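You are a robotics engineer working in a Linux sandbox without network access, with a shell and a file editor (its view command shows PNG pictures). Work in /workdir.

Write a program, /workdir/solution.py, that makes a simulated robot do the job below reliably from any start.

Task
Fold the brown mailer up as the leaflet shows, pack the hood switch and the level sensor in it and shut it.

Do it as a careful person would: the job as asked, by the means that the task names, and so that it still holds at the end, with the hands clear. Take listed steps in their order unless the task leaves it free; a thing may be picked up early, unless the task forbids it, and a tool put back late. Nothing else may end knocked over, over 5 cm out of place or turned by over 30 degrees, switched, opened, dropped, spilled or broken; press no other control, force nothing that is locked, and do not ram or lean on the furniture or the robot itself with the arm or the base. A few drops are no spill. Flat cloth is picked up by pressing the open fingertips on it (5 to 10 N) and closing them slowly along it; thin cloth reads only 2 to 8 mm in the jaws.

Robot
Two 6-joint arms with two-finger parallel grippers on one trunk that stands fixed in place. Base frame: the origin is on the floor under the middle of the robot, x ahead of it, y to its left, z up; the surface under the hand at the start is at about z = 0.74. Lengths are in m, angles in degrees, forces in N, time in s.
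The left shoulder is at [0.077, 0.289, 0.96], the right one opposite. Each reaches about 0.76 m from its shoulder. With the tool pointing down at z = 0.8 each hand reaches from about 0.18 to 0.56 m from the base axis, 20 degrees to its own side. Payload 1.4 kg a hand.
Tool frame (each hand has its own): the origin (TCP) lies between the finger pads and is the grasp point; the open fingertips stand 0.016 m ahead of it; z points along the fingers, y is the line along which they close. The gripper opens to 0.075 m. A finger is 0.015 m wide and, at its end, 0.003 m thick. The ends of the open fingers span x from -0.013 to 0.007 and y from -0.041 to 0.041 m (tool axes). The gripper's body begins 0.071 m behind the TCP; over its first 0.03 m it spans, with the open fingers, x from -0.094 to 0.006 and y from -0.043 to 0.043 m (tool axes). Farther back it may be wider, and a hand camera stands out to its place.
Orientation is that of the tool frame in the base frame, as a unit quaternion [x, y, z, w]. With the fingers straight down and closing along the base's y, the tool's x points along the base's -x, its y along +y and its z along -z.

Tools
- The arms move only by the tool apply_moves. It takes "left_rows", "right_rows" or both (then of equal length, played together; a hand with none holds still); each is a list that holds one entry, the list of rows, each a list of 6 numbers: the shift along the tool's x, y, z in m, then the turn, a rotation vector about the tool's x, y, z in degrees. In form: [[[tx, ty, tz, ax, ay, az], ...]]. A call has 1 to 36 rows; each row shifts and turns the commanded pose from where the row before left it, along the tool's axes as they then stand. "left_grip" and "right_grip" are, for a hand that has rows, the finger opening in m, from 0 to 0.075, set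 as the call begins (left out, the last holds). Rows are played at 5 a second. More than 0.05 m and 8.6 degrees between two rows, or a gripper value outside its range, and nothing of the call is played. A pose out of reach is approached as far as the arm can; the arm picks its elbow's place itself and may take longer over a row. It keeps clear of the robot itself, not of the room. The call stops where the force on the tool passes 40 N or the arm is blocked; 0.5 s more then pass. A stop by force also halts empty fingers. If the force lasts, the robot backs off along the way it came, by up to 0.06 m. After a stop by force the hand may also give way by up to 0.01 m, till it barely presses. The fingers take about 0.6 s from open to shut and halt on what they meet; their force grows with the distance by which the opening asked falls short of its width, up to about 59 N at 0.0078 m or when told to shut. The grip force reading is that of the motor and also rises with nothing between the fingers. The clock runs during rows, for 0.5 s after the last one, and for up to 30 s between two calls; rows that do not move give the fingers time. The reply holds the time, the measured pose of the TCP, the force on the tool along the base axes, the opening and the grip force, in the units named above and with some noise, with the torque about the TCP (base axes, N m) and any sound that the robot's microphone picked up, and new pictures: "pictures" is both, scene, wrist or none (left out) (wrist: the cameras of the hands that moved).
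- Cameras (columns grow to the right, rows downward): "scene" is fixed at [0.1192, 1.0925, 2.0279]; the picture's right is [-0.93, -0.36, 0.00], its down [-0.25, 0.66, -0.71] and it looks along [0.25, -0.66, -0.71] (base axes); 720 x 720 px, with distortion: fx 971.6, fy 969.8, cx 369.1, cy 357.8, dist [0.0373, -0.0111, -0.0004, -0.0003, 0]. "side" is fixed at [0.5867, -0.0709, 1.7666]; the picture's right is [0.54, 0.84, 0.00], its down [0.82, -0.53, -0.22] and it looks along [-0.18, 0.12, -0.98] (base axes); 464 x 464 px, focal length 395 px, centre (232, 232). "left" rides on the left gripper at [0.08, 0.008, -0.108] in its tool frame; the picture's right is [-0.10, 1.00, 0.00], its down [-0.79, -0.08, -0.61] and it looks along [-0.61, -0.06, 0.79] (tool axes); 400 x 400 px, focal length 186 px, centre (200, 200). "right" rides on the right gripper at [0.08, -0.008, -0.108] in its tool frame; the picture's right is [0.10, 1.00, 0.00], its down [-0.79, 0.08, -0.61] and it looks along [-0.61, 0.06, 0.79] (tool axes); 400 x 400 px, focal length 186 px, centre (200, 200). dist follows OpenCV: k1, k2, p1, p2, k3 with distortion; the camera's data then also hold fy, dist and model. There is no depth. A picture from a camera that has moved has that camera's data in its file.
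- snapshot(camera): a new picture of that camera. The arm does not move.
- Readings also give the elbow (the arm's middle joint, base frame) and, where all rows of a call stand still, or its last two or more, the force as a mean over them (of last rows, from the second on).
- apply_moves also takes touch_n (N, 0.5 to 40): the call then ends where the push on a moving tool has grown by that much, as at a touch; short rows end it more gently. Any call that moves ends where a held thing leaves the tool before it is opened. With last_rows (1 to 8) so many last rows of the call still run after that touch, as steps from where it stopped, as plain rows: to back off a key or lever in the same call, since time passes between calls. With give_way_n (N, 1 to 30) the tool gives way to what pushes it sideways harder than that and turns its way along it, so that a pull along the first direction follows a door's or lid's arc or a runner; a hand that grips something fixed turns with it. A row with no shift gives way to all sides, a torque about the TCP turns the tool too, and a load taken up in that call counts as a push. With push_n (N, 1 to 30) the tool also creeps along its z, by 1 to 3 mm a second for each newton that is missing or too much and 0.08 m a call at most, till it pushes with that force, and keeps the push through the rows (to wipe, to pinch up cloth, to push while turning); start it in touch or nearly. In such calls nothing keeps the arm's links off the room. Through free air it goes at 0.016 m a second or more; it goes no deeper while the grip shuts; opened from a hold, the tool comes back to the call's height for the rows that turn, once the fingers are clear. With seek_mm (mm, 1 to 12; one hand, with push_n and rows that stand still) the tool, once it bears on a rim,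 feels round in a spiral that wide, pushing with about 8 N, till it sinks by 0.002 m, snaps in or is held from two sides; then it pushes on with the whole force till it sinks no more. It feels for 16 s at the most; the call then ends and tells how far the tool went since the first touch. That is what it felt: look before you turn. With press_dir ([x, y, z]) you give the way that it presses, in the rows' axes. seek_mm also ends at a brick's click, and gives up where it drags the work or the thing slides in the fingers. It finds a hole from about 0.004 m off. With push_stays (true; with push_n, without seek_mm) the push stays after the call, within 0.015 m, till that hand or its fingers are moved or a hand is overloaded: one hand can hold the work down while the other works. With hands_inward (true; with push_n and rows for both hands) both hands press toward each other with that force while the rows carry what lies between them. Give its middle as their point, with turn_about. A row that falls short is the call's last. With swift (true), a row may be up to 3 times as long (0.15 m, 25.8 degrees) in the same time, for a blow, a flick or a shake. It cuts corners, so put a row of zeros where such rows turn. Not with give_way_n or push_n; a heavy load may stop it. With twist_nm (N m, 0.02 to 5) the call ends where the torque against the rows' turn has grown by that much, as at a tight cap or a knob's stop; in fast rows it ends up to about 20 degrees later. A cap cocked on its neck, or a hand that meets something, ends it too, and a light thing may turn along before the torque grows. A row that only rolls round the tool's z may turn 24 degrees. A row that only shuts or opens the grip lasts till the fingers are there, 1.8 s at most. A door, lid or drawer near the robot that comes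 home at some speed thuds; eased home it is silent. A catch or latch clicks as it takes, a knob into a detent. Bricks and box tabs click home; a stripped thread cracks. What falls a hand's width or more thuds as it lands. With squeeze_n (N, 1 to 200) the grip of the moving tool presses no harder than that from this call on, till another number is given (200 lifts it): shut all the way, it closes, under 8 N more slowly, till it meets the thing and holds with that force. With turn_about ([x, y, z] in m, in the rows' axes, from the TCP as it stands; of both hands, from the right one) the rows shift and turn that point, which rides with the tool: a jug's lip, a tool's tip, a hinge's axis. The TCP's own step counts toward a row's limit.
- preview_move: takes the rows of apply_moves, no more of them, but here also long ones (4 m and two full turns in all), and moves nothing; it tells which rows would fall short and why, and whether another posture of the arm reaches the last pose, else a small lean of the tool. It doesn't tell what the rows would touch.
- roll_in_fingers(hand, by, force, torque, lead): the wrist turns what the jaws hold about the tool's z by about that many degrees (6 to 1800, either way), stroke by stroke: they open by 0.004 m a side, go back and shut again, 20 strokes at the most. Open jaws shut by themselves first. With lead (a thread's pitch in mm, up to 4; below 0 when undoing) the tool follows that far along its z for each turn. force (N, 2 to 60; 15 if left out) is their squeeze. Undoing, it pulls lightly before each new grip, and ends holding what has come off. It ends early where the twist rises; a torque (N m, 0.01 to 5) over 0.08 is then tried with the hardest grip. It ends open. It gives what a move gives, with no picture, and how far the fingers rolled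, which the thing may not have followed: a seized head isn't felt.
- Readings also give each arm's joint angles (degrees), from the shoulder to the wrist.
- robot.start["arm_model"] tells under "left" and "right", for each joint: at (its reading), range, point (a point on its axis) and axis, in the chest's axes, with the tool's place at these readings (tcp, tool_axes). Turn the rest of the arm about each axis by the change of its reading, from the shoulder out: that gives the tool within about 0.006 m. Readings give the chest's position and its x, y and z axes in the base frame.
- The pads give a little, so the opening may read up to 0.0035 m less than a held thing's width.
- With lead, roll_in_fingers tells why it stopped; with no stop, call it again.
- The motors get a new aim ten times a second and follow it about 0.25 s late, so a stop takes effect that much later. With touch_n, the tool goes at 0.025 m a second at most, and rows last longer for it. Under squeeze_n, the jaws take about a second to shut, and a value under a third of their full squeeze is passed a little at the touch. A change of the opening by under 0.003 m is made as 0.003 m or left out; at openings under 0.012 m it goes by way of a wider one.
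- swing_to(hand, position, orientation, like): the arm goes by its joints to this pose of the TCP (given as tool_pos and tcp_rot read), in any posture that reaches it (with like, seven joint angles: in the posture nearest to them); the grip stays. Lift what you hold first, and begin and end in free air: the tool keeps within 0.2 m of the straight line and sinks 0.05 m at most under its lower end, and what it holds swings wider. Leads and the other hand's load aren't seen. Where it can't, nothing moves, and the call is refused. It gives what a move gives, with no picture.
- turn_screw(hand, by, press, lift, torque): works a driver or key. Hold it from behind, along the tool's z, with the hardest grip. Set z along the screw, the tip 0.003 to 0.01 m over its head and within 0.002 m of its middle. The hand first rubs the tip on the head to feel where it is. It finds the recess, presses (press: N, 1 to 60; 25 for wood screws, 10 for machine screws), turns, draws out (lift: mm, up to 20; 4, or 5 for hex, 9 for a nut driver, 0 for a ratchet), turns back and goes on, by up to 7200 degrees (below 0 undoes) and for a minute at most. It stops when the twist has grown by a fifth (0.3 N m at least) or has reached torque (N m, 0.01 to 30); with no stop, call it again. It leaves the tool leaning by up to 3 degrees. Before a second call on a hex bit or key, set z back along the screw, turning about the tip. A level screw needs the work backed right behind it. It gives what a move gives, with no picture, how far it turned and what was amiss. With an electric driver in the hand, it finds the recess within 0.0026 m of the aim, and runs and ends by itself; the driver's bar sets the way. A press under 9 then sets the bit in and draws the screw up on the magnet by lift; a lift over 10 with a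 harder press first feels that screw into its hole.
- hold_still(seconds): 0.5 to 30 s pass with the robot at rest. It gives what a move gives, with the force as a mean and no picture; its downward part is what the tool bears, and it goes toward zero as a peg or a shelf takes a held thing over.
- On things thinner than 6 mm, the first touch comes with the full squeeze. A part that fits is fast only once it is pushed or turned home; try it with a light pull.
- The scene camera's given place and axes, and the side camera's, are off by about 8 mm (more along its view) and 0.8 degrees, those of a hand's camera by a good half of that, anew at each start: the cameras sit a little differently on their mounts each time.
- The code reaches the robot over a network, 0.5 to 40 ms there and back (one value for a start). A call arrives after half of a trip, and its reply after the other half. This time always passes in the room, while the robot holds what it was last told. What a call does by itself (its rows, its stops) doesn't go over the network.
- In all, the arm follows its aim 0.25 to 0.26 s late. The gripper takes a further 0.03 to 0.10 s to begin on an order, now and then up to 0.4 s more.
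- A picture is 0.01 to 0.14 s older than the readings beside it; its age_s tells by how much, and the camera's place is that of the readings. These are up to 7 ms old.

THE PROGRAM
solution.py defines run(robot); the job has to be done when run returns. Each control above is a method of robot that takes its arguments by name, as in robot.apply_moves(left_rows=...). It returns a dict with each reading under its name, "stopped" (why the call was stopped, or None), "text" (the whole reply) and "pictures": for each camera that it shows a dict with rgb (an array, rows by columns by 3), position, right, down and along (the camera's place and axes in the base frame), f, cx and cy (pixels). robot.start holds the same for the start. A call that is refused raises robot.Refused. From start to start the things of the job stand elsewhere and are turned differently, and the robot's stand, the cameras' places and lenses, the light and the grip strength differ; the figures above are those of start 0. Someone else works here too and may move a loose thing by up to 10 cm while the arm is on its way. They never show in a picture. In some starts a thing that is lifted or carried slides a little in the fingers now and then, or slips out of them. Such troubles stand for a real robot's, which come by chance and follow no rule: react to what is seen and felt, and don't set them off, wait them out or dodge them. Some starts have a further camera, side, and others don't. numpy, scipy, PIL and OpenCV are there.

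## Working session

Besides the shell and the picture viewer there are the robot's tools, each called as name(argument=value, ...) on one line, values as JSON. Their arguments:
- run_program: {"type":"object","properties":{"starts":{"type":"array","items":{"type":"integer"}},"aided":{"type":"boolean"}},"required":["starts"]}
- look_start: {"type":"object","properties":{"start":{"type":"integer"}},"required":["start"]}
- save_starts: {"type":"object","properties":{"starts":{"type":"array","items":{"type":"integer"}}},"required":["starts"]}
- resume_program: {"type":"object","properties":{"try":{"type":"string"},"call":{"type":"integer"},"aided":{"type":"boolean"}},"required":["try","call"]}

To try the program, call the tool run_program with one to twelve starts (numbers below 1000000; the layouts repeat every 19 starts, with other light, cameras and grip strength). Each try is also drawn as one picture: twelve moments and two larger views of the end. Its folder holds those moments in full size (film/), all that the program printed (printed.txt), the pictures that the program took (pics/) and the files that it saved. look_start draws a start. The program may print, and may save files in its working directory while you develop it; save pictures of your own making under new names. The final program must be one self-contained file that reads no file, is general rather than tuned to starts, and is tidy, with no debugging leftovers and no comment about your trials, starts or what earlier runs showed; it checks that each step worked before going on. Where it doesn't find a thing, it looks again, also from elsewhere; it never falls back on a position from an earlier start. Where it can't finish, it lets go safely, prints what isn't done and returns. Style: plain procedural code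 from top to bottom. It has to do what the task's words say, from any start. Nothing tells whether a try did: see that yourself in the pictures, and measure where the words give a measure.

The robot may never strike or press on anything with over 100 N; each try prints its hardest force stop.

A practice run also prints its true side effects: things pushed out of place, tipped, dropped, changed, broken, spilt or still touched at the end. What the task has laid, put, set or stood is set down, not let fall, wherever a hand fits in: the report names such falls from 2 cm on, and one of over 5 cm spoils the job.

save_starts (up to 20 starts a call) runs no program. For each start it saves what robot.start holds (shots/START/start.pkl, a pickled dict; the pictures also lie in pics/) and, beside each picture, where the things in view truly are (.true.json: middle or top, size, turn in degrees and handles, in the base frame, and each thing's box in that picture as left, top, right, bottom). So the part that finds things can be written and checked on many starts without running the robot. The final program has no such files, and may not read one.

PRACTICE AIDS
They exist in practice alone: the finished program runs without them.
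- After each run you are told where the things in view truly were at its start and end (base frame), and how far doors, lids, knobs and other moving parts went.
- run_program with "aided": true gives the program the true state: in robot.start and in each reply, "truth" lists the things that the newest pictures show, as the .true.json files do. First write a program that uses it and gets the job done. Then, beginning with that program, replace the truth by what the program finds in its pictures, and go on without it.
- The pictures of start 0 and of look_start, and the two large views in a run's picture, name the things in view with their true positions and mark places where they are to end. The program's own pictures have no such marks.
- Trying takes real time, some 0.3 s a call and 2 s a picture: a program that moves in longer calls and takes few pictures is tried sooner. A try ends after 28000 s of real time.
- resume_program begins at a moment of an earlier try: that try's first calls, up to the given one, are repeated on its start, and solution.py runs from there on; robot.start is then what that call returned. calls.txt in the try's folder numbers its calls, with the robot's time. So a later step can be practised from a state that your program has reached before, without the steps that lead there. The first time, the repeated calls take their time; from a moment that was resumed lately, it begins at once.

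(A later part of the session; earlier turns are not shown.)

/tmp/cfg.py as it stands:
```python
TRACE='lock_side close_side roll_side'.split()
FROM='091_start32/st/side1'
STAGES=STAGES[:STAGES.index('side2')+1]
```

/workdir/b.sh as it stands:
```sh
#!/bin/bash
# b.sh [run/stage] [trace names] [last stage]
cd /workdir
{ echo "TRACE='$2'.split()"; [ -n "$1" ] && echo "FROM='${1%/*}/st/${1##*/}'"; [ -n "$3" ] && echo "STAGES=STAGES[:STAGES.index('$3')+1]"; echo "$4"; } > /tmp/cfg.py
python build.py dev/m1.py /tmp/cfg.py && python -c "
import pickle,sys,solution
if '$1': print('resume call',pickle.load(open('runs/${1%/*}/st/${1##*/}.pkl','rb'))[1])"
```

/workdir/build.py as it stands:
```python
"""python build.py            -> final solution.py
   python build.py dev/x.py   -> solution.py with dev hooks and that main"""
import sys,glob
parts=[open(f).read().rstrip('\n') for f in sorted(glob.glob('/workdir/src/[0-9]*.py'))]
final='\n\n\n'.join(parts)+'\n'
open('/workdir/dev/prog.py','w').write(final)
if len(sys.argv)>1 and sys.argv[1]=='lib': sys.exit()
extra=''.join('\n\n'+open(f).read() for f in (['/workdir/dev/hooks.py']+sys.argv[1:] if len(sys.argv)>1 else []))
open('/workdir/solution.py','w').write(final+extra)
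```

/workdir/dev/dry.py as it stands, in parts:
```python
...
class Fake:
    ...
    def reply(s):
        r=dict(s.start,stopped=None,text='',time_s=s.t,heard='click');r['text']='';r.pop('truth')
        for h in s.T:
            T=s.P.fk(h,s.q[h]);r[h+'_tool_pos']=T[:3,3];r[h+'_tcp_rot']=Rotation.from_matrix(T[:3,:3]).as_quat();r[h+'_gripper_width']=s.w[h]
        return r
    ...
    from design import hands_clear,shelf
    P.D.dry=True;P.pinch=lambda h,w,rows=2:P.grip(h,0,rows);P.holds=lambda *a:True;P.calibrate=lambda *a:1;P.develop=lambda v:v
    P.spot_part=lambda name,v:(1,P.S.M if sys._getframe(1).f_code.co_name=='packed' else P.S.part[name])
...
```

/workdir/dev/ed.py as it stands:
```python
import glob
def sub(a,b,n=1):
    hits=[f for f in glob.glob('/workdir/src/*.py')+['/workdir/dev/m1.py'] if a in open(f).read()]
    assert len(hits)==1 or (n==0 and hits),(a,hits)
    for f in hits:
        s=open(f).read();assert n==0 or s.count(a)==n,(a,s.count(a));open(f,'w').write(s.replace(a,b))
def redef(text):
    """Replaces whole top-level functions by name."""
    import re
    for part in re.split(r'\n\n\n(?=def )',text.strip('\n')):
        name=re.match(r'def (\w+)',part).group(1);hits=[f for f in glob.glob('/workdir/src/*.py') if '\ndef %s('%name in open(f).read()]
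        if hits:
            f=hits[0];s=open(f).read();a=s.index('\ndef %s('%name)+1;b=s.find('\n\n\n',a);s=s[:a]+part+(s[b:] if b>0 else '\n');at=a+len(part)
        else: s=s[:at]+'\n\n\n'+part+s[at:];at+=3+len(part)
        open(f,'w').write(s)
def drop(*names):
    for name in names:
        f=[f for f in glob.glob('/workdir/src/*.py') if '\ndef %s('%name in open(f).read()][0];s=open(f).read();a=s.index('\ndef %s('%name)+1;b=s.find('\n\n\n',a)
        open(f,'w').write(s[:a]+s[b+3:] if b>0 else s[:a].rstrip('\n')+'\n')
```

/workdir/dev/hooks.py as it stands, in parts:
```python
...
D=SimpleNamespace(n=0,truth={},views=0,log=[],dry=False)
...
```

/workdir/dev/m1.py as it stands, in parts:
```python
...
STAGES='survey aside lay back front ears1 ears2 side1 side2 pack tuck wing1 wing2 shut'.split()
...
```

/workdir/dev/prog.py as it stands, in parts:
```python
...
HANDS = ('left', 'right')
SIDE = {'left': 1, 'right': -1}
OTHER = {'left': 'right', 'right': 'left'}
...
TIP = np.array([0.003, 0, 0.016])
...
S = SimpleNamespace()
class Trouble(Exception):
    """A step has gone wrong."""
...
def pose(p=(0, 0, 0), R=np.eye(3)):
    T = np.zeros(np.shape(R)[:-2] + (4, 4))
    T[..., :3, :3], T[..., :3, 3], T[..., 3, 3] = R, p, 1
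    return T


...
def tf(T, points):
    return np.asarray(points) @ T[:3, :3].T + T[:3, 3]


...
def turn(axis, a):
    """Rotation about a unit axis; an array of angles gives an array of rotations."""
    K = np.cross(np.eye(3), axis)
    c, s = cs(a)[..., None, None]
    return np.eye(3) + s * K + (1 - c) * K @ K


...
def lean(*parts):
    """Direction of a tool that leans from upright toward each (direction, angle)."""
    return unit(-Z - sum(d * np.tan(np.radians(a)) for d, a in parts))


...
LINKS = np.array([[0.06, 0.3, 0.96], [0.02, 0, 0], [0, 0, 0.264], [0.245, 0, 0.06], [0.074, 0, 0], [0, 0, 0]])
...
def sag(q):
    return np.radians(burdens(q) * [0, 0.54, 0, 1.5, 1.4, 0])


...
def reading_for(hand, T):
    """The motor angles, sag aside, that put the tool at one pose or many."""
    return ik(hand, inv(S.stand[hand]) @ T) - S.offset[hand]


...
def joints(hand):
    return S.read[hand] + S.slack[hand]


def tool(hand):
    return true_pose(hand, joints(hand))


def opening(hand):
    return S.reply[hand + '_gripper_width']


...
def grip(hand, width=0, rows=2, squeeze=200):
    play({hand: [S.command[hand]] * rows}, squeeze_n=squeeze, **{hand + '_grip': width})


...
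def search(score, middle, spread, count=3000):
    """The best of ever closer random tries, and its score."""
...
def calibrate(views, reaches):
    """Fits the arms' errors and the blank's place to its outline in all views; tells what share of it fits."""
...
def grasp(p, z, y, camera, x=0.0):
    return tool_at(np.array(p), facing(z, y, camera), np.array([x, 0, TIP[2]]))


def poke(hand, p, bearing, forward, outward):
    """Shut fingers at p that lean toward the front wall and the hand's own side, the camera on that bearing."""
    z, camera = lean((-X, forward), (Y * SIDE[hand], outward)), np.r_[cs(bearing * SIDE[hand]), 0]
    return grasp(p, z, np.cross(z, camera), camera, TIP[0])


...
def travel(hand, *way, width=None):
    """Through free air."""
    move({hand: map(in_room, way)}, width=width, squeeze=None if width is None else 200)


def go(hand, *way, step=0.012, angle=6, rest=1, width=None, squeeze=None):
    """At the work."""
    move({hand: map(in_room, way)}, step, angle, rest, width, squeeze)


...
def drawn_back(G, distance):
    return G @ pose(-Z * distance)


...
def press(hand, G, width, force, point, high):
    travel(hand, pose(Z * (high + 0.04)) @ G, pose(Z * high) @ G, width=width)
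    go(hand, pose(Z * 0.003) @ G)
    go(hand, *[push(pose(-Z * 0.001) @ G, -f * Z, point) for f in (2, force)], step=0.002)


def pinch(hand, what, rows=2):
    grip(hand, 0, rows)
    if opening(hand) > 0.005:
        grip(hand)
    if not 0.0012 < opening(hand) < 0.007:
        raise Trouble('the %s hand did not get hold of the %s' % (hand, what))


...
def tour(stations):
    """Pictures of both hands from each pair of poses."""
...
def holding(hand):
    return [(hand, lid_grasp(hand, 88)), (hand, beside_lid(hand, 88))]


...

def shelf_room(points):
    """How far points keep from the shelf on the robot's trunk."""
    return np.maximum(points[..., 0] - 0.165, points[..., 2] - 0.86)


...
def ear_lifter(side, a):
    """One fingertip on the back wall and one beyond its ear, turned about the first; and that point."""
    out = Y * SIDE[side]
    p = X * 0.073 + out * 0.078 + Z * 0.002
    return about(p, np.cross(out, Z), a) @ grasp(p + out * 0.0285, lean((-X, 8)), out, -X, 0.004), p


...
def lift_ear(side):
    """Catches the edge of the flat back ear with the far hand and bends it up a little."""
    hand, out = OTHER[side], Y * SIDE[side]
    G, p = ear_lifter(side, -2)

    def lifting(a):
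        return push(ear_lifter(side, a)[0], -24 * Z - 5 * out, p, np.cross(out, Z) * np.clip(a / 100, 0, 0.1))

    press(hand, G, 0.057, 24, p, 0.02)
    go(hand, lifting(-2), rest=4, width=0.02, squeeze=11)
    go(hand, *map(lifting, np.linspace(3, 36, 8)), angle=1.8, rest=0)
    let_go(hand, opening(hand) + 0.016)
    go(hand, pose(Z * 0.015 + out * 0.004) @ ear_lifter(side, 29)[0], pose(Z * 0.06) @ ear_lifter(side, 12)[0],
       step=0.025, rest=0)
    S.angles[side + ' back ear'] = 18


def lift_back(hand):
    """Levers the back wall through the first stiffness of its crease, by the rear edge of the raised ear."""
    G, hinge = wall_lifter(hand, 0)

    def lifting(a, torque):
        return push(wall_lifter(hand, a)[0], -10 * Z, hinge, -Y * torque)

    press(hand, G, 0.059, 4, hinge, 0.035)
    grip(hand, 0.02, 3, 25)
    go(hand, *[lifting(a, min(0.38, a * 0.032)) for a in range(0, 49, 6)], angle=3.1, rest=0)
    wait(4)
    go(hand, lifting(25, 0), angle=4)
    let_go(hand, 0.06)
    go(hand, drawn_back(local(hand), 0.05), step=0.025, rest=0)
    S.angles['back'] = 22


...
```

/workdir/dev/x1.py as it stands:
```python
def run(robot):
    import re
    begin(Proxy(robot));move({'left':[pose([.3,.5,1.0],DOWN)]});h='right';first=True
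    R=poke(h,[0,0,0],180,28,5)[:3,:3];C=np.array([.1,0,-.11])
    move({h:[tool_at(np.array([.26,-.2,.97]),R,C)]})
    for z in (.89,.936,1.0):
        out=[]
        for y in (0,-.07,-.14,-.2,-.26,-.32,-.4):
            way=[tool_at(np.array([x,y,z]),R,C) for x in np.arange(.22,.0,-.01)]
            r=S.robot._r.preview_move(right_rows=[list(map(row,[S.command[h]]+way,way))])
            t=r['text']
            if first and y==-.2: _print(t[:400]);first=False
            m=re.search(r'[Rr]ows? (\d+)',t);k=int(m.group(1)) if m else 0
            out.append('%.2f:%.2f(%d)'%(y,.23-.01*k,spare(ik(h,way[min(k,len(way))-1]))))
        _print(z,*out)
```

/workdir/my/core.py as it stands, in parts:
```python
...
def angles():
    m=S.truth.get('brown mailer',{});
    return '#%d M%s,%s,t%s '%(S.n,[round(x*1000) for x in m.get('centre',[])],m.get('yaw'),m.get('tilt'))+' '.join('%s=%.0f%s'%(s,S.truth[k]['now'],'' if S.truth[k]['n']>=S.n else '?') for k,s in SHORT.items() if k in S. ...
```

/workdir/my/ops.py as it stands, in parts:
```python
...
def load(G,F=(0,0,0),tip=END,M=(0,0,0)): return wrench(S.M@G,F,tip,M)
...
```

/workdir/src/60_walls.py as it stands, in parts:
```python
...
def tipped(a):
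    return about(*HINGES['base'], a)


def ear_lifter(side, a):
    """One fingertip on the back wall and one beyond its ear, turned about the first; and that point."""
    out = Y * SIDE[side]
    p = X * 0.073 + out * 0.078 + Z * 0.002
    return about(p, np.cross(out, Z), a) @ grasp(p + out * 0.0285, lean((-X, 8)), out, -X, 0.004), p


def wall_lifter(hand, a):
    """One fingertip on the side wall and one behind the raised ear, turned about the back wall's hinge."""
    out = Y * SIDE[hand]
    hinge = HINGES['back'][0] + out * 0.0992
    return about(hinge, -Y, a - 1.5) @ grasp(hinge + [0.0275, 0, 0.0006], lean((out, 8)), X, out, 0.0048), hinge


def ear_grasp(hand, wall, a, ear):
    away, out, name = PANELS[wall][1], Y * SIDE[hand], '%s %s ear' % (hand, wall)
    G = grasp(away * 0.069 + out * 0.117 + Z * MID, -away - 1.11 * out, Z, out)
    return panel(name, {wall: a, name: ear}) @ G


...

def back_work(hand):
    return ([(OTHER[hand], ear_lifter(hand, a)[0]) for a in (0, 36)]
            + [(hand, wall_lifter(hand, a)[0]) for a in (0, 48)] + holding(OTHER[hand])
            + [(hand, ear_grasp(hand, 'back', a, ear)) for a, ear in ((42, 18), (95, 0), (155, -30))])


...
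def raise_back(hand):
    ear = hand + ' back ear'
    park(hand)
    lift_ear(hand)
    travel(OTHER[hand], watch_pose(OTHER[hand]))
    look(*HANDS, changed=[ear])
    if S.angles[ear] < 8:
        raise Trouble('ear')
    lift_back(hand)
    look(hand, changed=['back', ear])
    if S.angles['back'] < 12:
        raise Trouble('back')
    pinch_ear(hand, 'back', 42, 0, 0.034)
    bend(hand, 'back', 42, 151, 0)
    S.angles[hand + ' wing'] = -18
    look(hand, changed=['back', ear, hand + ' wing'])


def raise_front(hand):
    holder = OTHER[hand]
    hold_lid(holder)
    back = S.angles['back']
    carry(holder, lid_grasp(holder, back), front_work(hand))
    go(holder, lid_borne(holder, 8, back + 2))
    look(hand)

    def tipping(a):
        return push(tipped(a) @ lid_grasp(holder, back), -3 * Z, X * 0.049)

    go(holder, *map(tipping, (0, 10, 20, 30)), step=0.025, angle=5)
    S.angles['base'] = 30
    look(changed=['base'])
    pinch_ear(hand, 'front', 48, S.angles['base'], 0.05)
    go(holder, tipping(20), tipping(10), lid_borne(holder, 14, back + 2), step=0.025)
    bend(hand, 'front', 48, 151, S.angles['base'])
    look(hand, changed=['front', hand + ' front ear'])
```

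run_program(starts=[36], aided=true)

```text
start 36: the program ran to its end; ended at 4 s after 23 calls; force stops 0; side effects: none; picture: runs/093_start36/film.png
truly, at the start (base frame, m): brown mailer middle [0.246, 0.059, 0.741], turned -80.0 degrees; hood switch middle [0.269, 0.34, 0.748], turned -92.0 degrees; brown mailer inside top [0.25, 0.059, 0.743], turned -80.0 degrees; level sensor middle [0.395, -0.221, 0.748], turned -101.0 degrees; brown mailer right back ear middle [0.338, -0.033, 0.741], turned to 0.0 degrees (shut 90.0, open 0.0); brown mailer right wall top middle [0.271, -0.086, 0.741], turned to -0.0 degrees (shut 90.0, open 0.0); brown mailer right inner wall middle [0.277, -0.116, 0.741], turned to -0.0 degrees (shut 90.0, open 0.0); brown mailer right outer wall middle [0.266, -0.056, 0.741], turned to -0.0 degrees (shut 90.0, open 0.0); brown mailer right lid wing middle [0.412, -0.011, 0.741], turned to 0.0 degrees (shut 90.0, open 0.0); brown mailer right front ear middle [0.19, -0.059, 0.741], turned to -0.0 degrees (shut 90.0, open 0.0); brown mailer back wall middle [0.322, 0.072, 0.741], turned to -0.0 degrees (shut 90.0, open 0.0); brown mailer left back ear middle [0.302, 0.176, 0.741], turned to 0.0 degrees (shut 90.0, open 0.0); brown mailer left lid wing middle [0.379, 0.18, 0.741], turned to 0.0 degrees (shut 90.0, open 0.0); brown mailer lid middle [0.395, 0.085, 0.741], turned to -0.0 degrees (shut 90.0, open 0.0); brown mailer left wall top middle [0.221, 0.203, 0.741], turned to -0.0 degrees (shut 90.0, open 0.0); brown mailer left inner wall middle [0.216, 0.233, 0.741], turned to -0.0 degrees (shut 90.0, open 0.0)
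truly, at the end (base frame, m): brown mailer middle [0.246, 0.059, 0.741], turned -80.0 degrees; hood switch middle [0.269, 0.34, 0.748], turned -92.0 degrees; brown mailer inside top [0.25, 0.059, 0.743], turned -80.0 degrees; level sensor middle [0.395, -0.221, 0.748], turned -101.0 degrees; brown mailer right inner wall middle [0.277, -0.116, 0.741], turned to -0.0 degrees (shut 90.0, open 0.0); brown mailer right wall top middle [0.271, -0.086, 0.741], turned to -0.0 degrees (shut 90.0, open 0.0); brown mailer right back ear middle [0.338, -0.033, 0.741], turned to 0.0 degrees (shut 90.0, open 0.0); brown mailer right lid wing middle [0.412, -0.011, 0.741], turned to 0.0 degrees (shut 90.0, open 0.0); brown mailer right outer wall middle [0.266, -0.056, 0.741], turned to -0.0 degrees (shut 90.0, open 0.0); brown mailer right front ear middle [0.19, -0.059, 0.741], turned to -0.0 degrees (shut 90.0, open 0.0); brown mailer back wall middle [0.322, 0.072, 0.741], turned to -0.0 degrees (shut 90.0, open 0.0); brown mailer lid middle [0.395, 0.085, 0.741], turned to -0.0 degrees (shut 90.0, open 0.0); brown mailer tuck flap middle [0.465, 0.097, 0.741], turned to -0.0 degrees (shut 90.0, open 0.0); brown mailer front wall middle [0.171, 0.045, 0.741], turned to 0.0 degrees (shut 90.0, open 0.0); brown mailer left inner wall middle [0.216, 0.233, 0.741], turned to -0.0 degrees (shut 90.0, open 0.0); brown mailer left wall top middle [0.221, 0.203, 0.741], turned to -0.0 degrees (shut 90.0, open 0.0)
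truly, parts that move: brown mailer right back ear turns from 90 (shut) to 0 (open) degrees: 0 at the start, 0 to 0 on the way, 0 at the end; brown mailer right wall top turns from 90 (shut) to 0 (open) degrees: -0 at the start, -0 to -0 on the way, -0 at the end; brown mailer right inner wall turns from 90 (shut) to 0 (open) degrees: -0 at the start, -0 to -0 on the way, -0 at the end; brown mailer right outer wall turns from 90 (shut) to 0 (open) degrees: -0 at the start, -0 to -0 on the way, -0 at the end; brown mailer right lid wing turns from 90 (shut) to 0 (open) degrees: 0 at the start, 0 to 0 on the way, 0 at the end; brown mailer right front ear turns from 90 (shut) to 0 (open) degrees: -0 at the start, -0 to -0 on the way, -0 at the end; brown mailer back wall turns from 90 (shut) to 0 (open) degrees: -0 at the start, -0 to -0 on the way, -0 at the end; brown mailer left back ear turns from 90 (shut) to 0 (open) degrees: 0 at the start, 0 to 0 on the way, 0 at the end
right hand would fall short: row 17, 18, 19, 20, 21, 22 (row 17: the arm would meet the robot's body; short by 0.01 m and 0.0 degrees; no clear posture reaches the last pose from here)
0.89 0.00:0.03(43) -0.07:0.03(33) -0.14:0.03(19) -0.20:0.06(13) -0.26:0.10(13) -0.32:0.10(13) -0.40:0.03(15)
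0.936 0.00:0.23(39) -0.07:0.23(39) -0.14:0.23(27) -0.20:0.23(20) -0.26:0.12(24) -0.32:0.12(25) -0.40:0.23(24)
1.0 0.00:0.23(29) -0.07:0.23(29) -0.14:0.23(26) -0.20:0.23(20) -0.26:0.09(35) -0.32:0.09(33) -0.40:0.23(15)
```

```bash
cd /workdir && PYTHONPATH=dev python - <<'E'
from ed import *
sub("shelf_room","trunk_room",0)
sub("-away - 1.11 * out","-away - 1.3 * out")
redef('''
def trunk_room(points):
    """How far points keep from the shelf on the robot's trunk and from its shoulders."""
    x, y, z = np.moveaxis(points, -1, 0)
    return np.minimum(np.maximum(x - 0.165, z - 0.86), np.hypot(x - LINKS[0, 0], abs(y) - LINKS[0, 1]) - 0.08)


def calibrate_close():
    """Calibrates again in postures like those of the work."""
    stations = []
    for u, v, z, *angles in ((0.02, 0.16, 0.11, 110, 0, 10), (0, 0.17, 0.14, 90, 0, 38), (-0.04, 0.14, 0.1, 135, 28, 38),
                             (-0.06, 0.13, 0.13, 180, 28, 5), (-0.02, 0.12, 0.11, 210, 10, 35)):
        options = [[S.M @ poke(hand, [u + ahead, SIDE[hand] * v, z], *angles) for hand in HANDS]
                   for ahead in (0, 0.04, 0.08)]
        stations += [poses for poses in options if min(map(ease, HANDS, poses)) > 15][:1]
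    if calibrate(tour(stations), (20, 12, 8, 5, 3, 3)) < 0.7:
        raise Trouble('the flat mailer does not show clearly')


def bend_work(hand):
    G = ear_grasp(hand, 'back', 42, 26)
    return ([(hand, G), (hand, pose(Z * 0.03) @ drawn_back(G, 0.05)), (hand, ear_grasp(hand, 'back', 155, -30))]
            + holding(OTHER[hand]))


def back_work(hand):
    """Levering the wall turns the blank a little."""
    return ([(OTHER[hand], ear_lifter(hand, a)[0]) for a in (0, 38)] + [(hand, wall_lifter(hand, a)[0]) for a in (0, 48)]
            + [(who, pose(R=turn(Z, -3 * SIDE[hand])) @ G) for who, G in bend_work(hand)])


def pinch_ear(hand, wall, start, ear, tilt, width):
    """Takes the ear by its faces, the hand turned as if the wall and the ear had risen to these angles."""
    G = tipped(tilt) @ ear_grasp(hand, wall, start - tilt, ear)
    now = tipped(tilt) @ ear_grasp(hand, wall, S.angles[wall], S.angles['%s %s ear' % (hand, wall)])
    G[:3, 3] += (tf(now, TIP) - tf(G, TIP)) * (1 if tilt else 0.5)
    travel(hand, pose(Z * 0.03) @ drawn_back(G, 0.05), drawn_back(G, 0.04), width=width)
    go(hand, G)
    pinch(hand, wall + ' ear')
    S.angles['%s %s ear' % (hand, wall)] = ear
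''')
sub("pinch_ear(hand, 'back', 42, 0, 0.034)","pinch_ear(hand, 'back', 42, 26, 0, 0.04)")
sub("pinch_ear(hand, 'front', 48, S.angles['base'], 0.05)","pinch_ear(hand, 'front', 48, 0, S.angles['base'], 0.05)")
E
python - <<'E'
import re
a=open('/workdir/src/52_look.py').read();m=re.search(r'\n\n\ndef bend_work.*?holding\(OTHER\[hand\]\)\)',a,re.S);open('/workdir/src/52_look.py','w').write(a.replace(m.group(0),''))
b=open('/workdir/src/60_walls.py').read();open('/workdir/src/60_walls.py','w').write(b.replace('\n\n\ndef back_work',m.group(0)+'\n\n\ndef back_work'))
E
./b.sh 091_start43/back "lift_ear lift_back pinch_ear" front
```

```text
resume call 53
```

resume_program(try="091_start43", call=53, aided=true)

```text
start 43: the program ran to its end; ended at 126 s after 45 calls; force stops 0; side effects: none; picture: runs/094_start43/film.png
truly, at the start (base frame, m): brown mailer middle [0.377, 0.068, 0.741], turned -86.0 degrees; hood switch middle [0.514, 0.283, 0.748], turned -94.0 degrees; brown mailer inside top [0.381, 0.068, 0.743], turned -86.0 degrees; level sensor middle [0.358, -0.316, 0.748], turned -127.0 degrees; brown mailer right front ear middle [0.31, -0.043, 0.741], turned to -0.0 degrees (shut 90.0, open 0.0); brown mailer right wall top middle [0.387, -0.079, 0.741], turned to -0.0 degrees (shut 90.0, open 0.0); brown mailer right inner wall middle [0.389, -0.109, 0.741], turned to -0.0 degrees (shut 90.0, open 0.0); brown mailer right outer wall middle [0.385, -0.048, 0.741], turned to -0.0 degrees (shut 90.0, open 0.0); brown mailer front wall middle [0.301, 0.063, 0.741], turned to 0.0 degrees (shut 90.0, open 0.0); brown mailer right back ear middle [0.459, -0.033, 0.741], turned to 0.0 degrees (shut 90.0, open 0.0); brown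 mailer back wall middle [0.454, 0.073, 0.741], turned to -0.0 degrees (shut 90.0, open 0.0); brown mailer left inner wall middle [0.366, 0.244, 0.741], turned to -0.0 degrees (shut 90.0, open 0.0); brown mailer left front ear middle [0.295, 0.169, 0.741], turned to -0.0 degrees (shut 90.0, open 0.0); brown mailer right lid wing middle [0.535, -0.019, 0.741], turned to 0.0 degrees (shut 90.0, open 0.0); brown mailer left outer wall middle [0.37, 0.184, 0.741], turned to -0.0 degrees (shut 90.0, open 0.0); brown mailer left wall top middle [0.368, 0.214, 0.741], turned to -0.0 degrees (shut 90.0, open 0.0)
truly, at the end (base frame, m): brown mailer middle [0.322, 0.08, 0.742], turned -87.0 degrees; hood switch middle [0.477, 0.477, 0.748], turned -72.0 degrees; brown mailer inside top [0.326, 0.08, 0.743], turned -87.0 degrees; level sensor middle [0.387, -0.472, 0.748], turned -102.0 degrees; brown mailer right back ear middle [0.403, -0.021, 0.744], turned to 6.7 degrees (shut 90.0, open 0.0); brown mailer right outer wall middle [0.328, -0.036, 0.742], turned to 0.0 degrees (shut 90.0, open 0.0); brown mailer right wall top middle [0.33, -0.067, 0.742], turned to 0.1 degrees (shut 90.0, open 0.0); brown mailer right inner wall middle [0.332, -0.096, 0.742], turned to -0.0 degrees (shut 90.0, open 0.0); brown mailer right lid wing middle [0.479, -0.008, 0.742], turned to 0.1 degrees (shut 90.0, open 0.0); brown mailer back wall middle [0.398, 0.084, 0.742], turned to -0.0 degrees (shut 90.0, open 0.0); brown mailer right front ear middle [0.253, -0.03, 0.742], turned to 0.0 degrees (shut 90.0, open 0.0); brown mailer lid middle [0.473, 0.089, 0.742], turned to 0.0 degrees (shut 90.0, open 0.0); brown mailer left inner wall middle [0.312, 0.257, 0.742], turned to -0.0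 degrees (shut 90.0, open 0.0); brown mailer left wall top middle [0.313, 0.227, 0.742], turned to 0.1 degrees (shut 90.0, open 0.0); brown mailer left outer wall middle [0.315, 0.196, 0.742], turned to -0.0 degrees (shut 90.0, open 0.0); brown mailer front wall middle [0.246, 0.076, 0.742], turned to 0.0 degrees (shut 90.0, open 0.0)
truly, parts that move: brown mailer right front ear turns from 90 (shut) to 0 (open) degrees: -0 at the start, -0 to -0 on the way, 0 at the end; brown mailer right wall top turns from 90 (shut) to 0 (open) degrees: -0 at the start, -0 to 0.1 on the way, 0.1 at the end; brown mailer right inner wall turns from 90 (shut) to 0 (open) degrees: -0 at the start, -0 to -0 on the way, -0 at the end; brown mailer right outer wall turns from 90 (shut) to 0 (open) degrees: -0 at the start, -0 to -0 on the way, 0 at the end; brown mailer front wall turns from 90 (shut) to 0 (open) degrees: 0 at the start, 0 to 0 on the way, 0 at the end; brown mailer right back ear turns from 90 (shut) to 0 (open) degrees: 0 at the start, 0 to 36.9 on the way, 6.7 at the end; brown mailer back wall turns from 90 (shut) to 0 (open) degrees: -0 at the start, -0 to -0 on the way, -0 at the end; brown mailer left inner wall turns from 90 (shut) to 0 (open) degrees: -0 at the start, -0 to -0 on the way, -0 at the end
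TROUBLE back the right hand did not get hold of the back ear
```

```bash
cd /workdir && cat $(ls -d runs/* | tail -1)/log.txt | cut -c1-150
```

```text
  #56 l [65 -137 18] [66 -80 20] L8 w57.0/0 F 0 0 3 
  #58 l [71 -133 0] [71 -76 2] L8 w56.9/0 F 3 -4 5 
  #60 l [69 -133 -4] [69 -77 -1] L8 w57.0/0 F 3 -2 20 
  #62 l [68 -129 -5] [68 -79 -3] L8 w50.3/11 F -5 1 23 
  #64 l [65 -117 20] [65 -83 -2] L34 w41.3/6 F 4 -9 17  rbe=37
  #66 l [69 -135 37] [70 -88 4] L36 w57.0/0 F 0 2 4  rbe=12
  #68 l [77 -155 79] [78 -99 65] L17 w57.1/0 F -7 8 0 
#72 98s rbe 0.99 [333 82 6] e[-0 -1 -0.0]
  #74 r [101 -100 33] [43 -101 35] L8 w58.7/0 F 1 -1 2 
  #76 r [101 -102 4] [43 -101 6] L8 w58.7/0 F -1 0 4  rbe=4
  #78 r [101 -102 1] [43 -101 3] L8 w58.7/0 F 2 3 10  rbe=-0
  #80 r [94 -101 1] [75 -101 1] L8 w19.6/0 F -3 -1 8 
  #82 r [80 -99 16] [66 -100 2] L45 w19.2/0 F 1 2 8 
  #85 r [86 -101 8] [68 -102 1] L22 w19.3/0 F -6 -3 10 
  #87 r [124 -100 28] [70 -101 4] L25 w59.1/0 F 4 2 2 
  #89 r [109 -103 75] [55 -104 50] L25 w59.4/0 F 7 5 -4  rbe=7
#92 121s B,rbe 0.58 [322 78 3] e[-0 -2 0.1] B=-0/23
  #94 r [72 -159 28] [48 -142 56] L48 w40.0/0 F 1 -1 2 
  #96 r [66 -131 5] [42 -114 32] L49 w40.0/0 F 1 -2 4  rbe=3
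  #98 r [54 -122 18] L49 w0.0/43 F 0 -3 4  rbe=7
TROUBLE back the right hand did not get hold of the back ear
```

```bash
cd /workdir && PYTHONPATH=dev python - <<'E'
from ed import *
sub("press(hand, G, 0.059, 4, hinge, 0.035)","press(hand, G, 0.069, 4, hinge, 0.035)")
sub("press(hand, G, 0.057, 24, p, 0.02)","press(hand, G, 0.066, 24, p, 0.02)")
sub("grasp(p + out * 0.0285, lean((-X, 8))","grasp(p + out * 0.027, lean((-X, 8))")
sub("go(hand, lifting(-2), rest=4, width=0.02, squeeze=11)","go(hand, lifting(-2), rest=5, width=0.02, squeeze=11)")
sub("grip(hand, 0.02, 3, 25)","grip(hand, 0.02, 4, 25)")
sub("""def run(robot):
    todo=STAGES""","""_move=move;D.moves=[]
def move(ways,*a,**k):
    ways={h:list(w) for h,w in ways.items()};before=dict(S.read);_move(ways,*a,**k)
    if D.dry: return
    f=sys._getframe(1);names=[]
    while f: names.append(f.f_code.co_name);f=f.f_back
    for h,w in ways.items():
        T=w[-1][0] if isinstance(w[-1],tuple) else w[-1];q=reading_for(h,T)
        D.moves.append(dict(n=D.n,h=h,who=names[:3],want=q-sag(q),q=joints(h),before=before[h],lag=S.lag[h],load=S.load[h],e=tf(tool(h),TIP)-tf(T,TIP),w=opening(h),gf=S.reply[h+'_gripper_force']))
    pickle.dump(D.moves,open('moves.pkl','wb'))
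def run(robot):
    todo=STAGES""")
E
sed -i 's/P.holds=lambda \*a:True;/P.holds=lambda *a:True;P.opening=lambda h:.008 if sys._getframe(1).f_code.co_name=="hold_side" else P.S.reply[h+"_gripper_width"];P.rake=lambda h,p:[S.__setitem__((slice(0,3),3),p+P.unit(P.homeward(h,p))*.08) for S in P.S.part.values() if (S[:3,3]==p).all()];/' dev/dry.py
./b.sh "" "" && (python dev/dry.py 0 1 2 3 4 5 6 7 8 9 > /tmp/d1.txt 2>&1 & python dev/dry.py 10 11 12 13 14 15 16 17 18 > /tmp/d2.txt 2>&1; wait; cat /tmp/d1.txt /tmp/d2.txt | grep -v "^hood\|^level" | sed 's/lay:drag\[[^]]*\]//' | tr '\n' ' ' | sed 's/start/\n/g' | cut -c1-300)
```

```text
 0 590s  shut:release[26, 41, 33, 238, 297] 
 1 579s  
 2 588s  shut:release[26, 41, 33, 238, 354] 
 3 592s  
 4 592s  
 5 592s  
 6 591s  
 7 589s  
 8 593s  
 9 576s  shut:release[26, 42, 33, 238, 346] 
 10 590s  
 11 578s  shut:release[26, 41, 33, 238, 281] 
 12 591s  shut:release[26, 41, 33, 238, 173] 
 13 589s  shut:release[26, 41, 33, 238, 205] 
 14 591s  shut:release[26, 41, 33, 238, 286] 
 15 591s  
 16 595s  ears1:fold_ear[17, 27, 92, 441, 4] 
 17 603s aside:park[2, 103, 172, 329, 135]  ears1:fold_ear[18, 22, 95, 446, 0] shut:release[26, 41, 33, 238, 102] 
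 18 593s  
```

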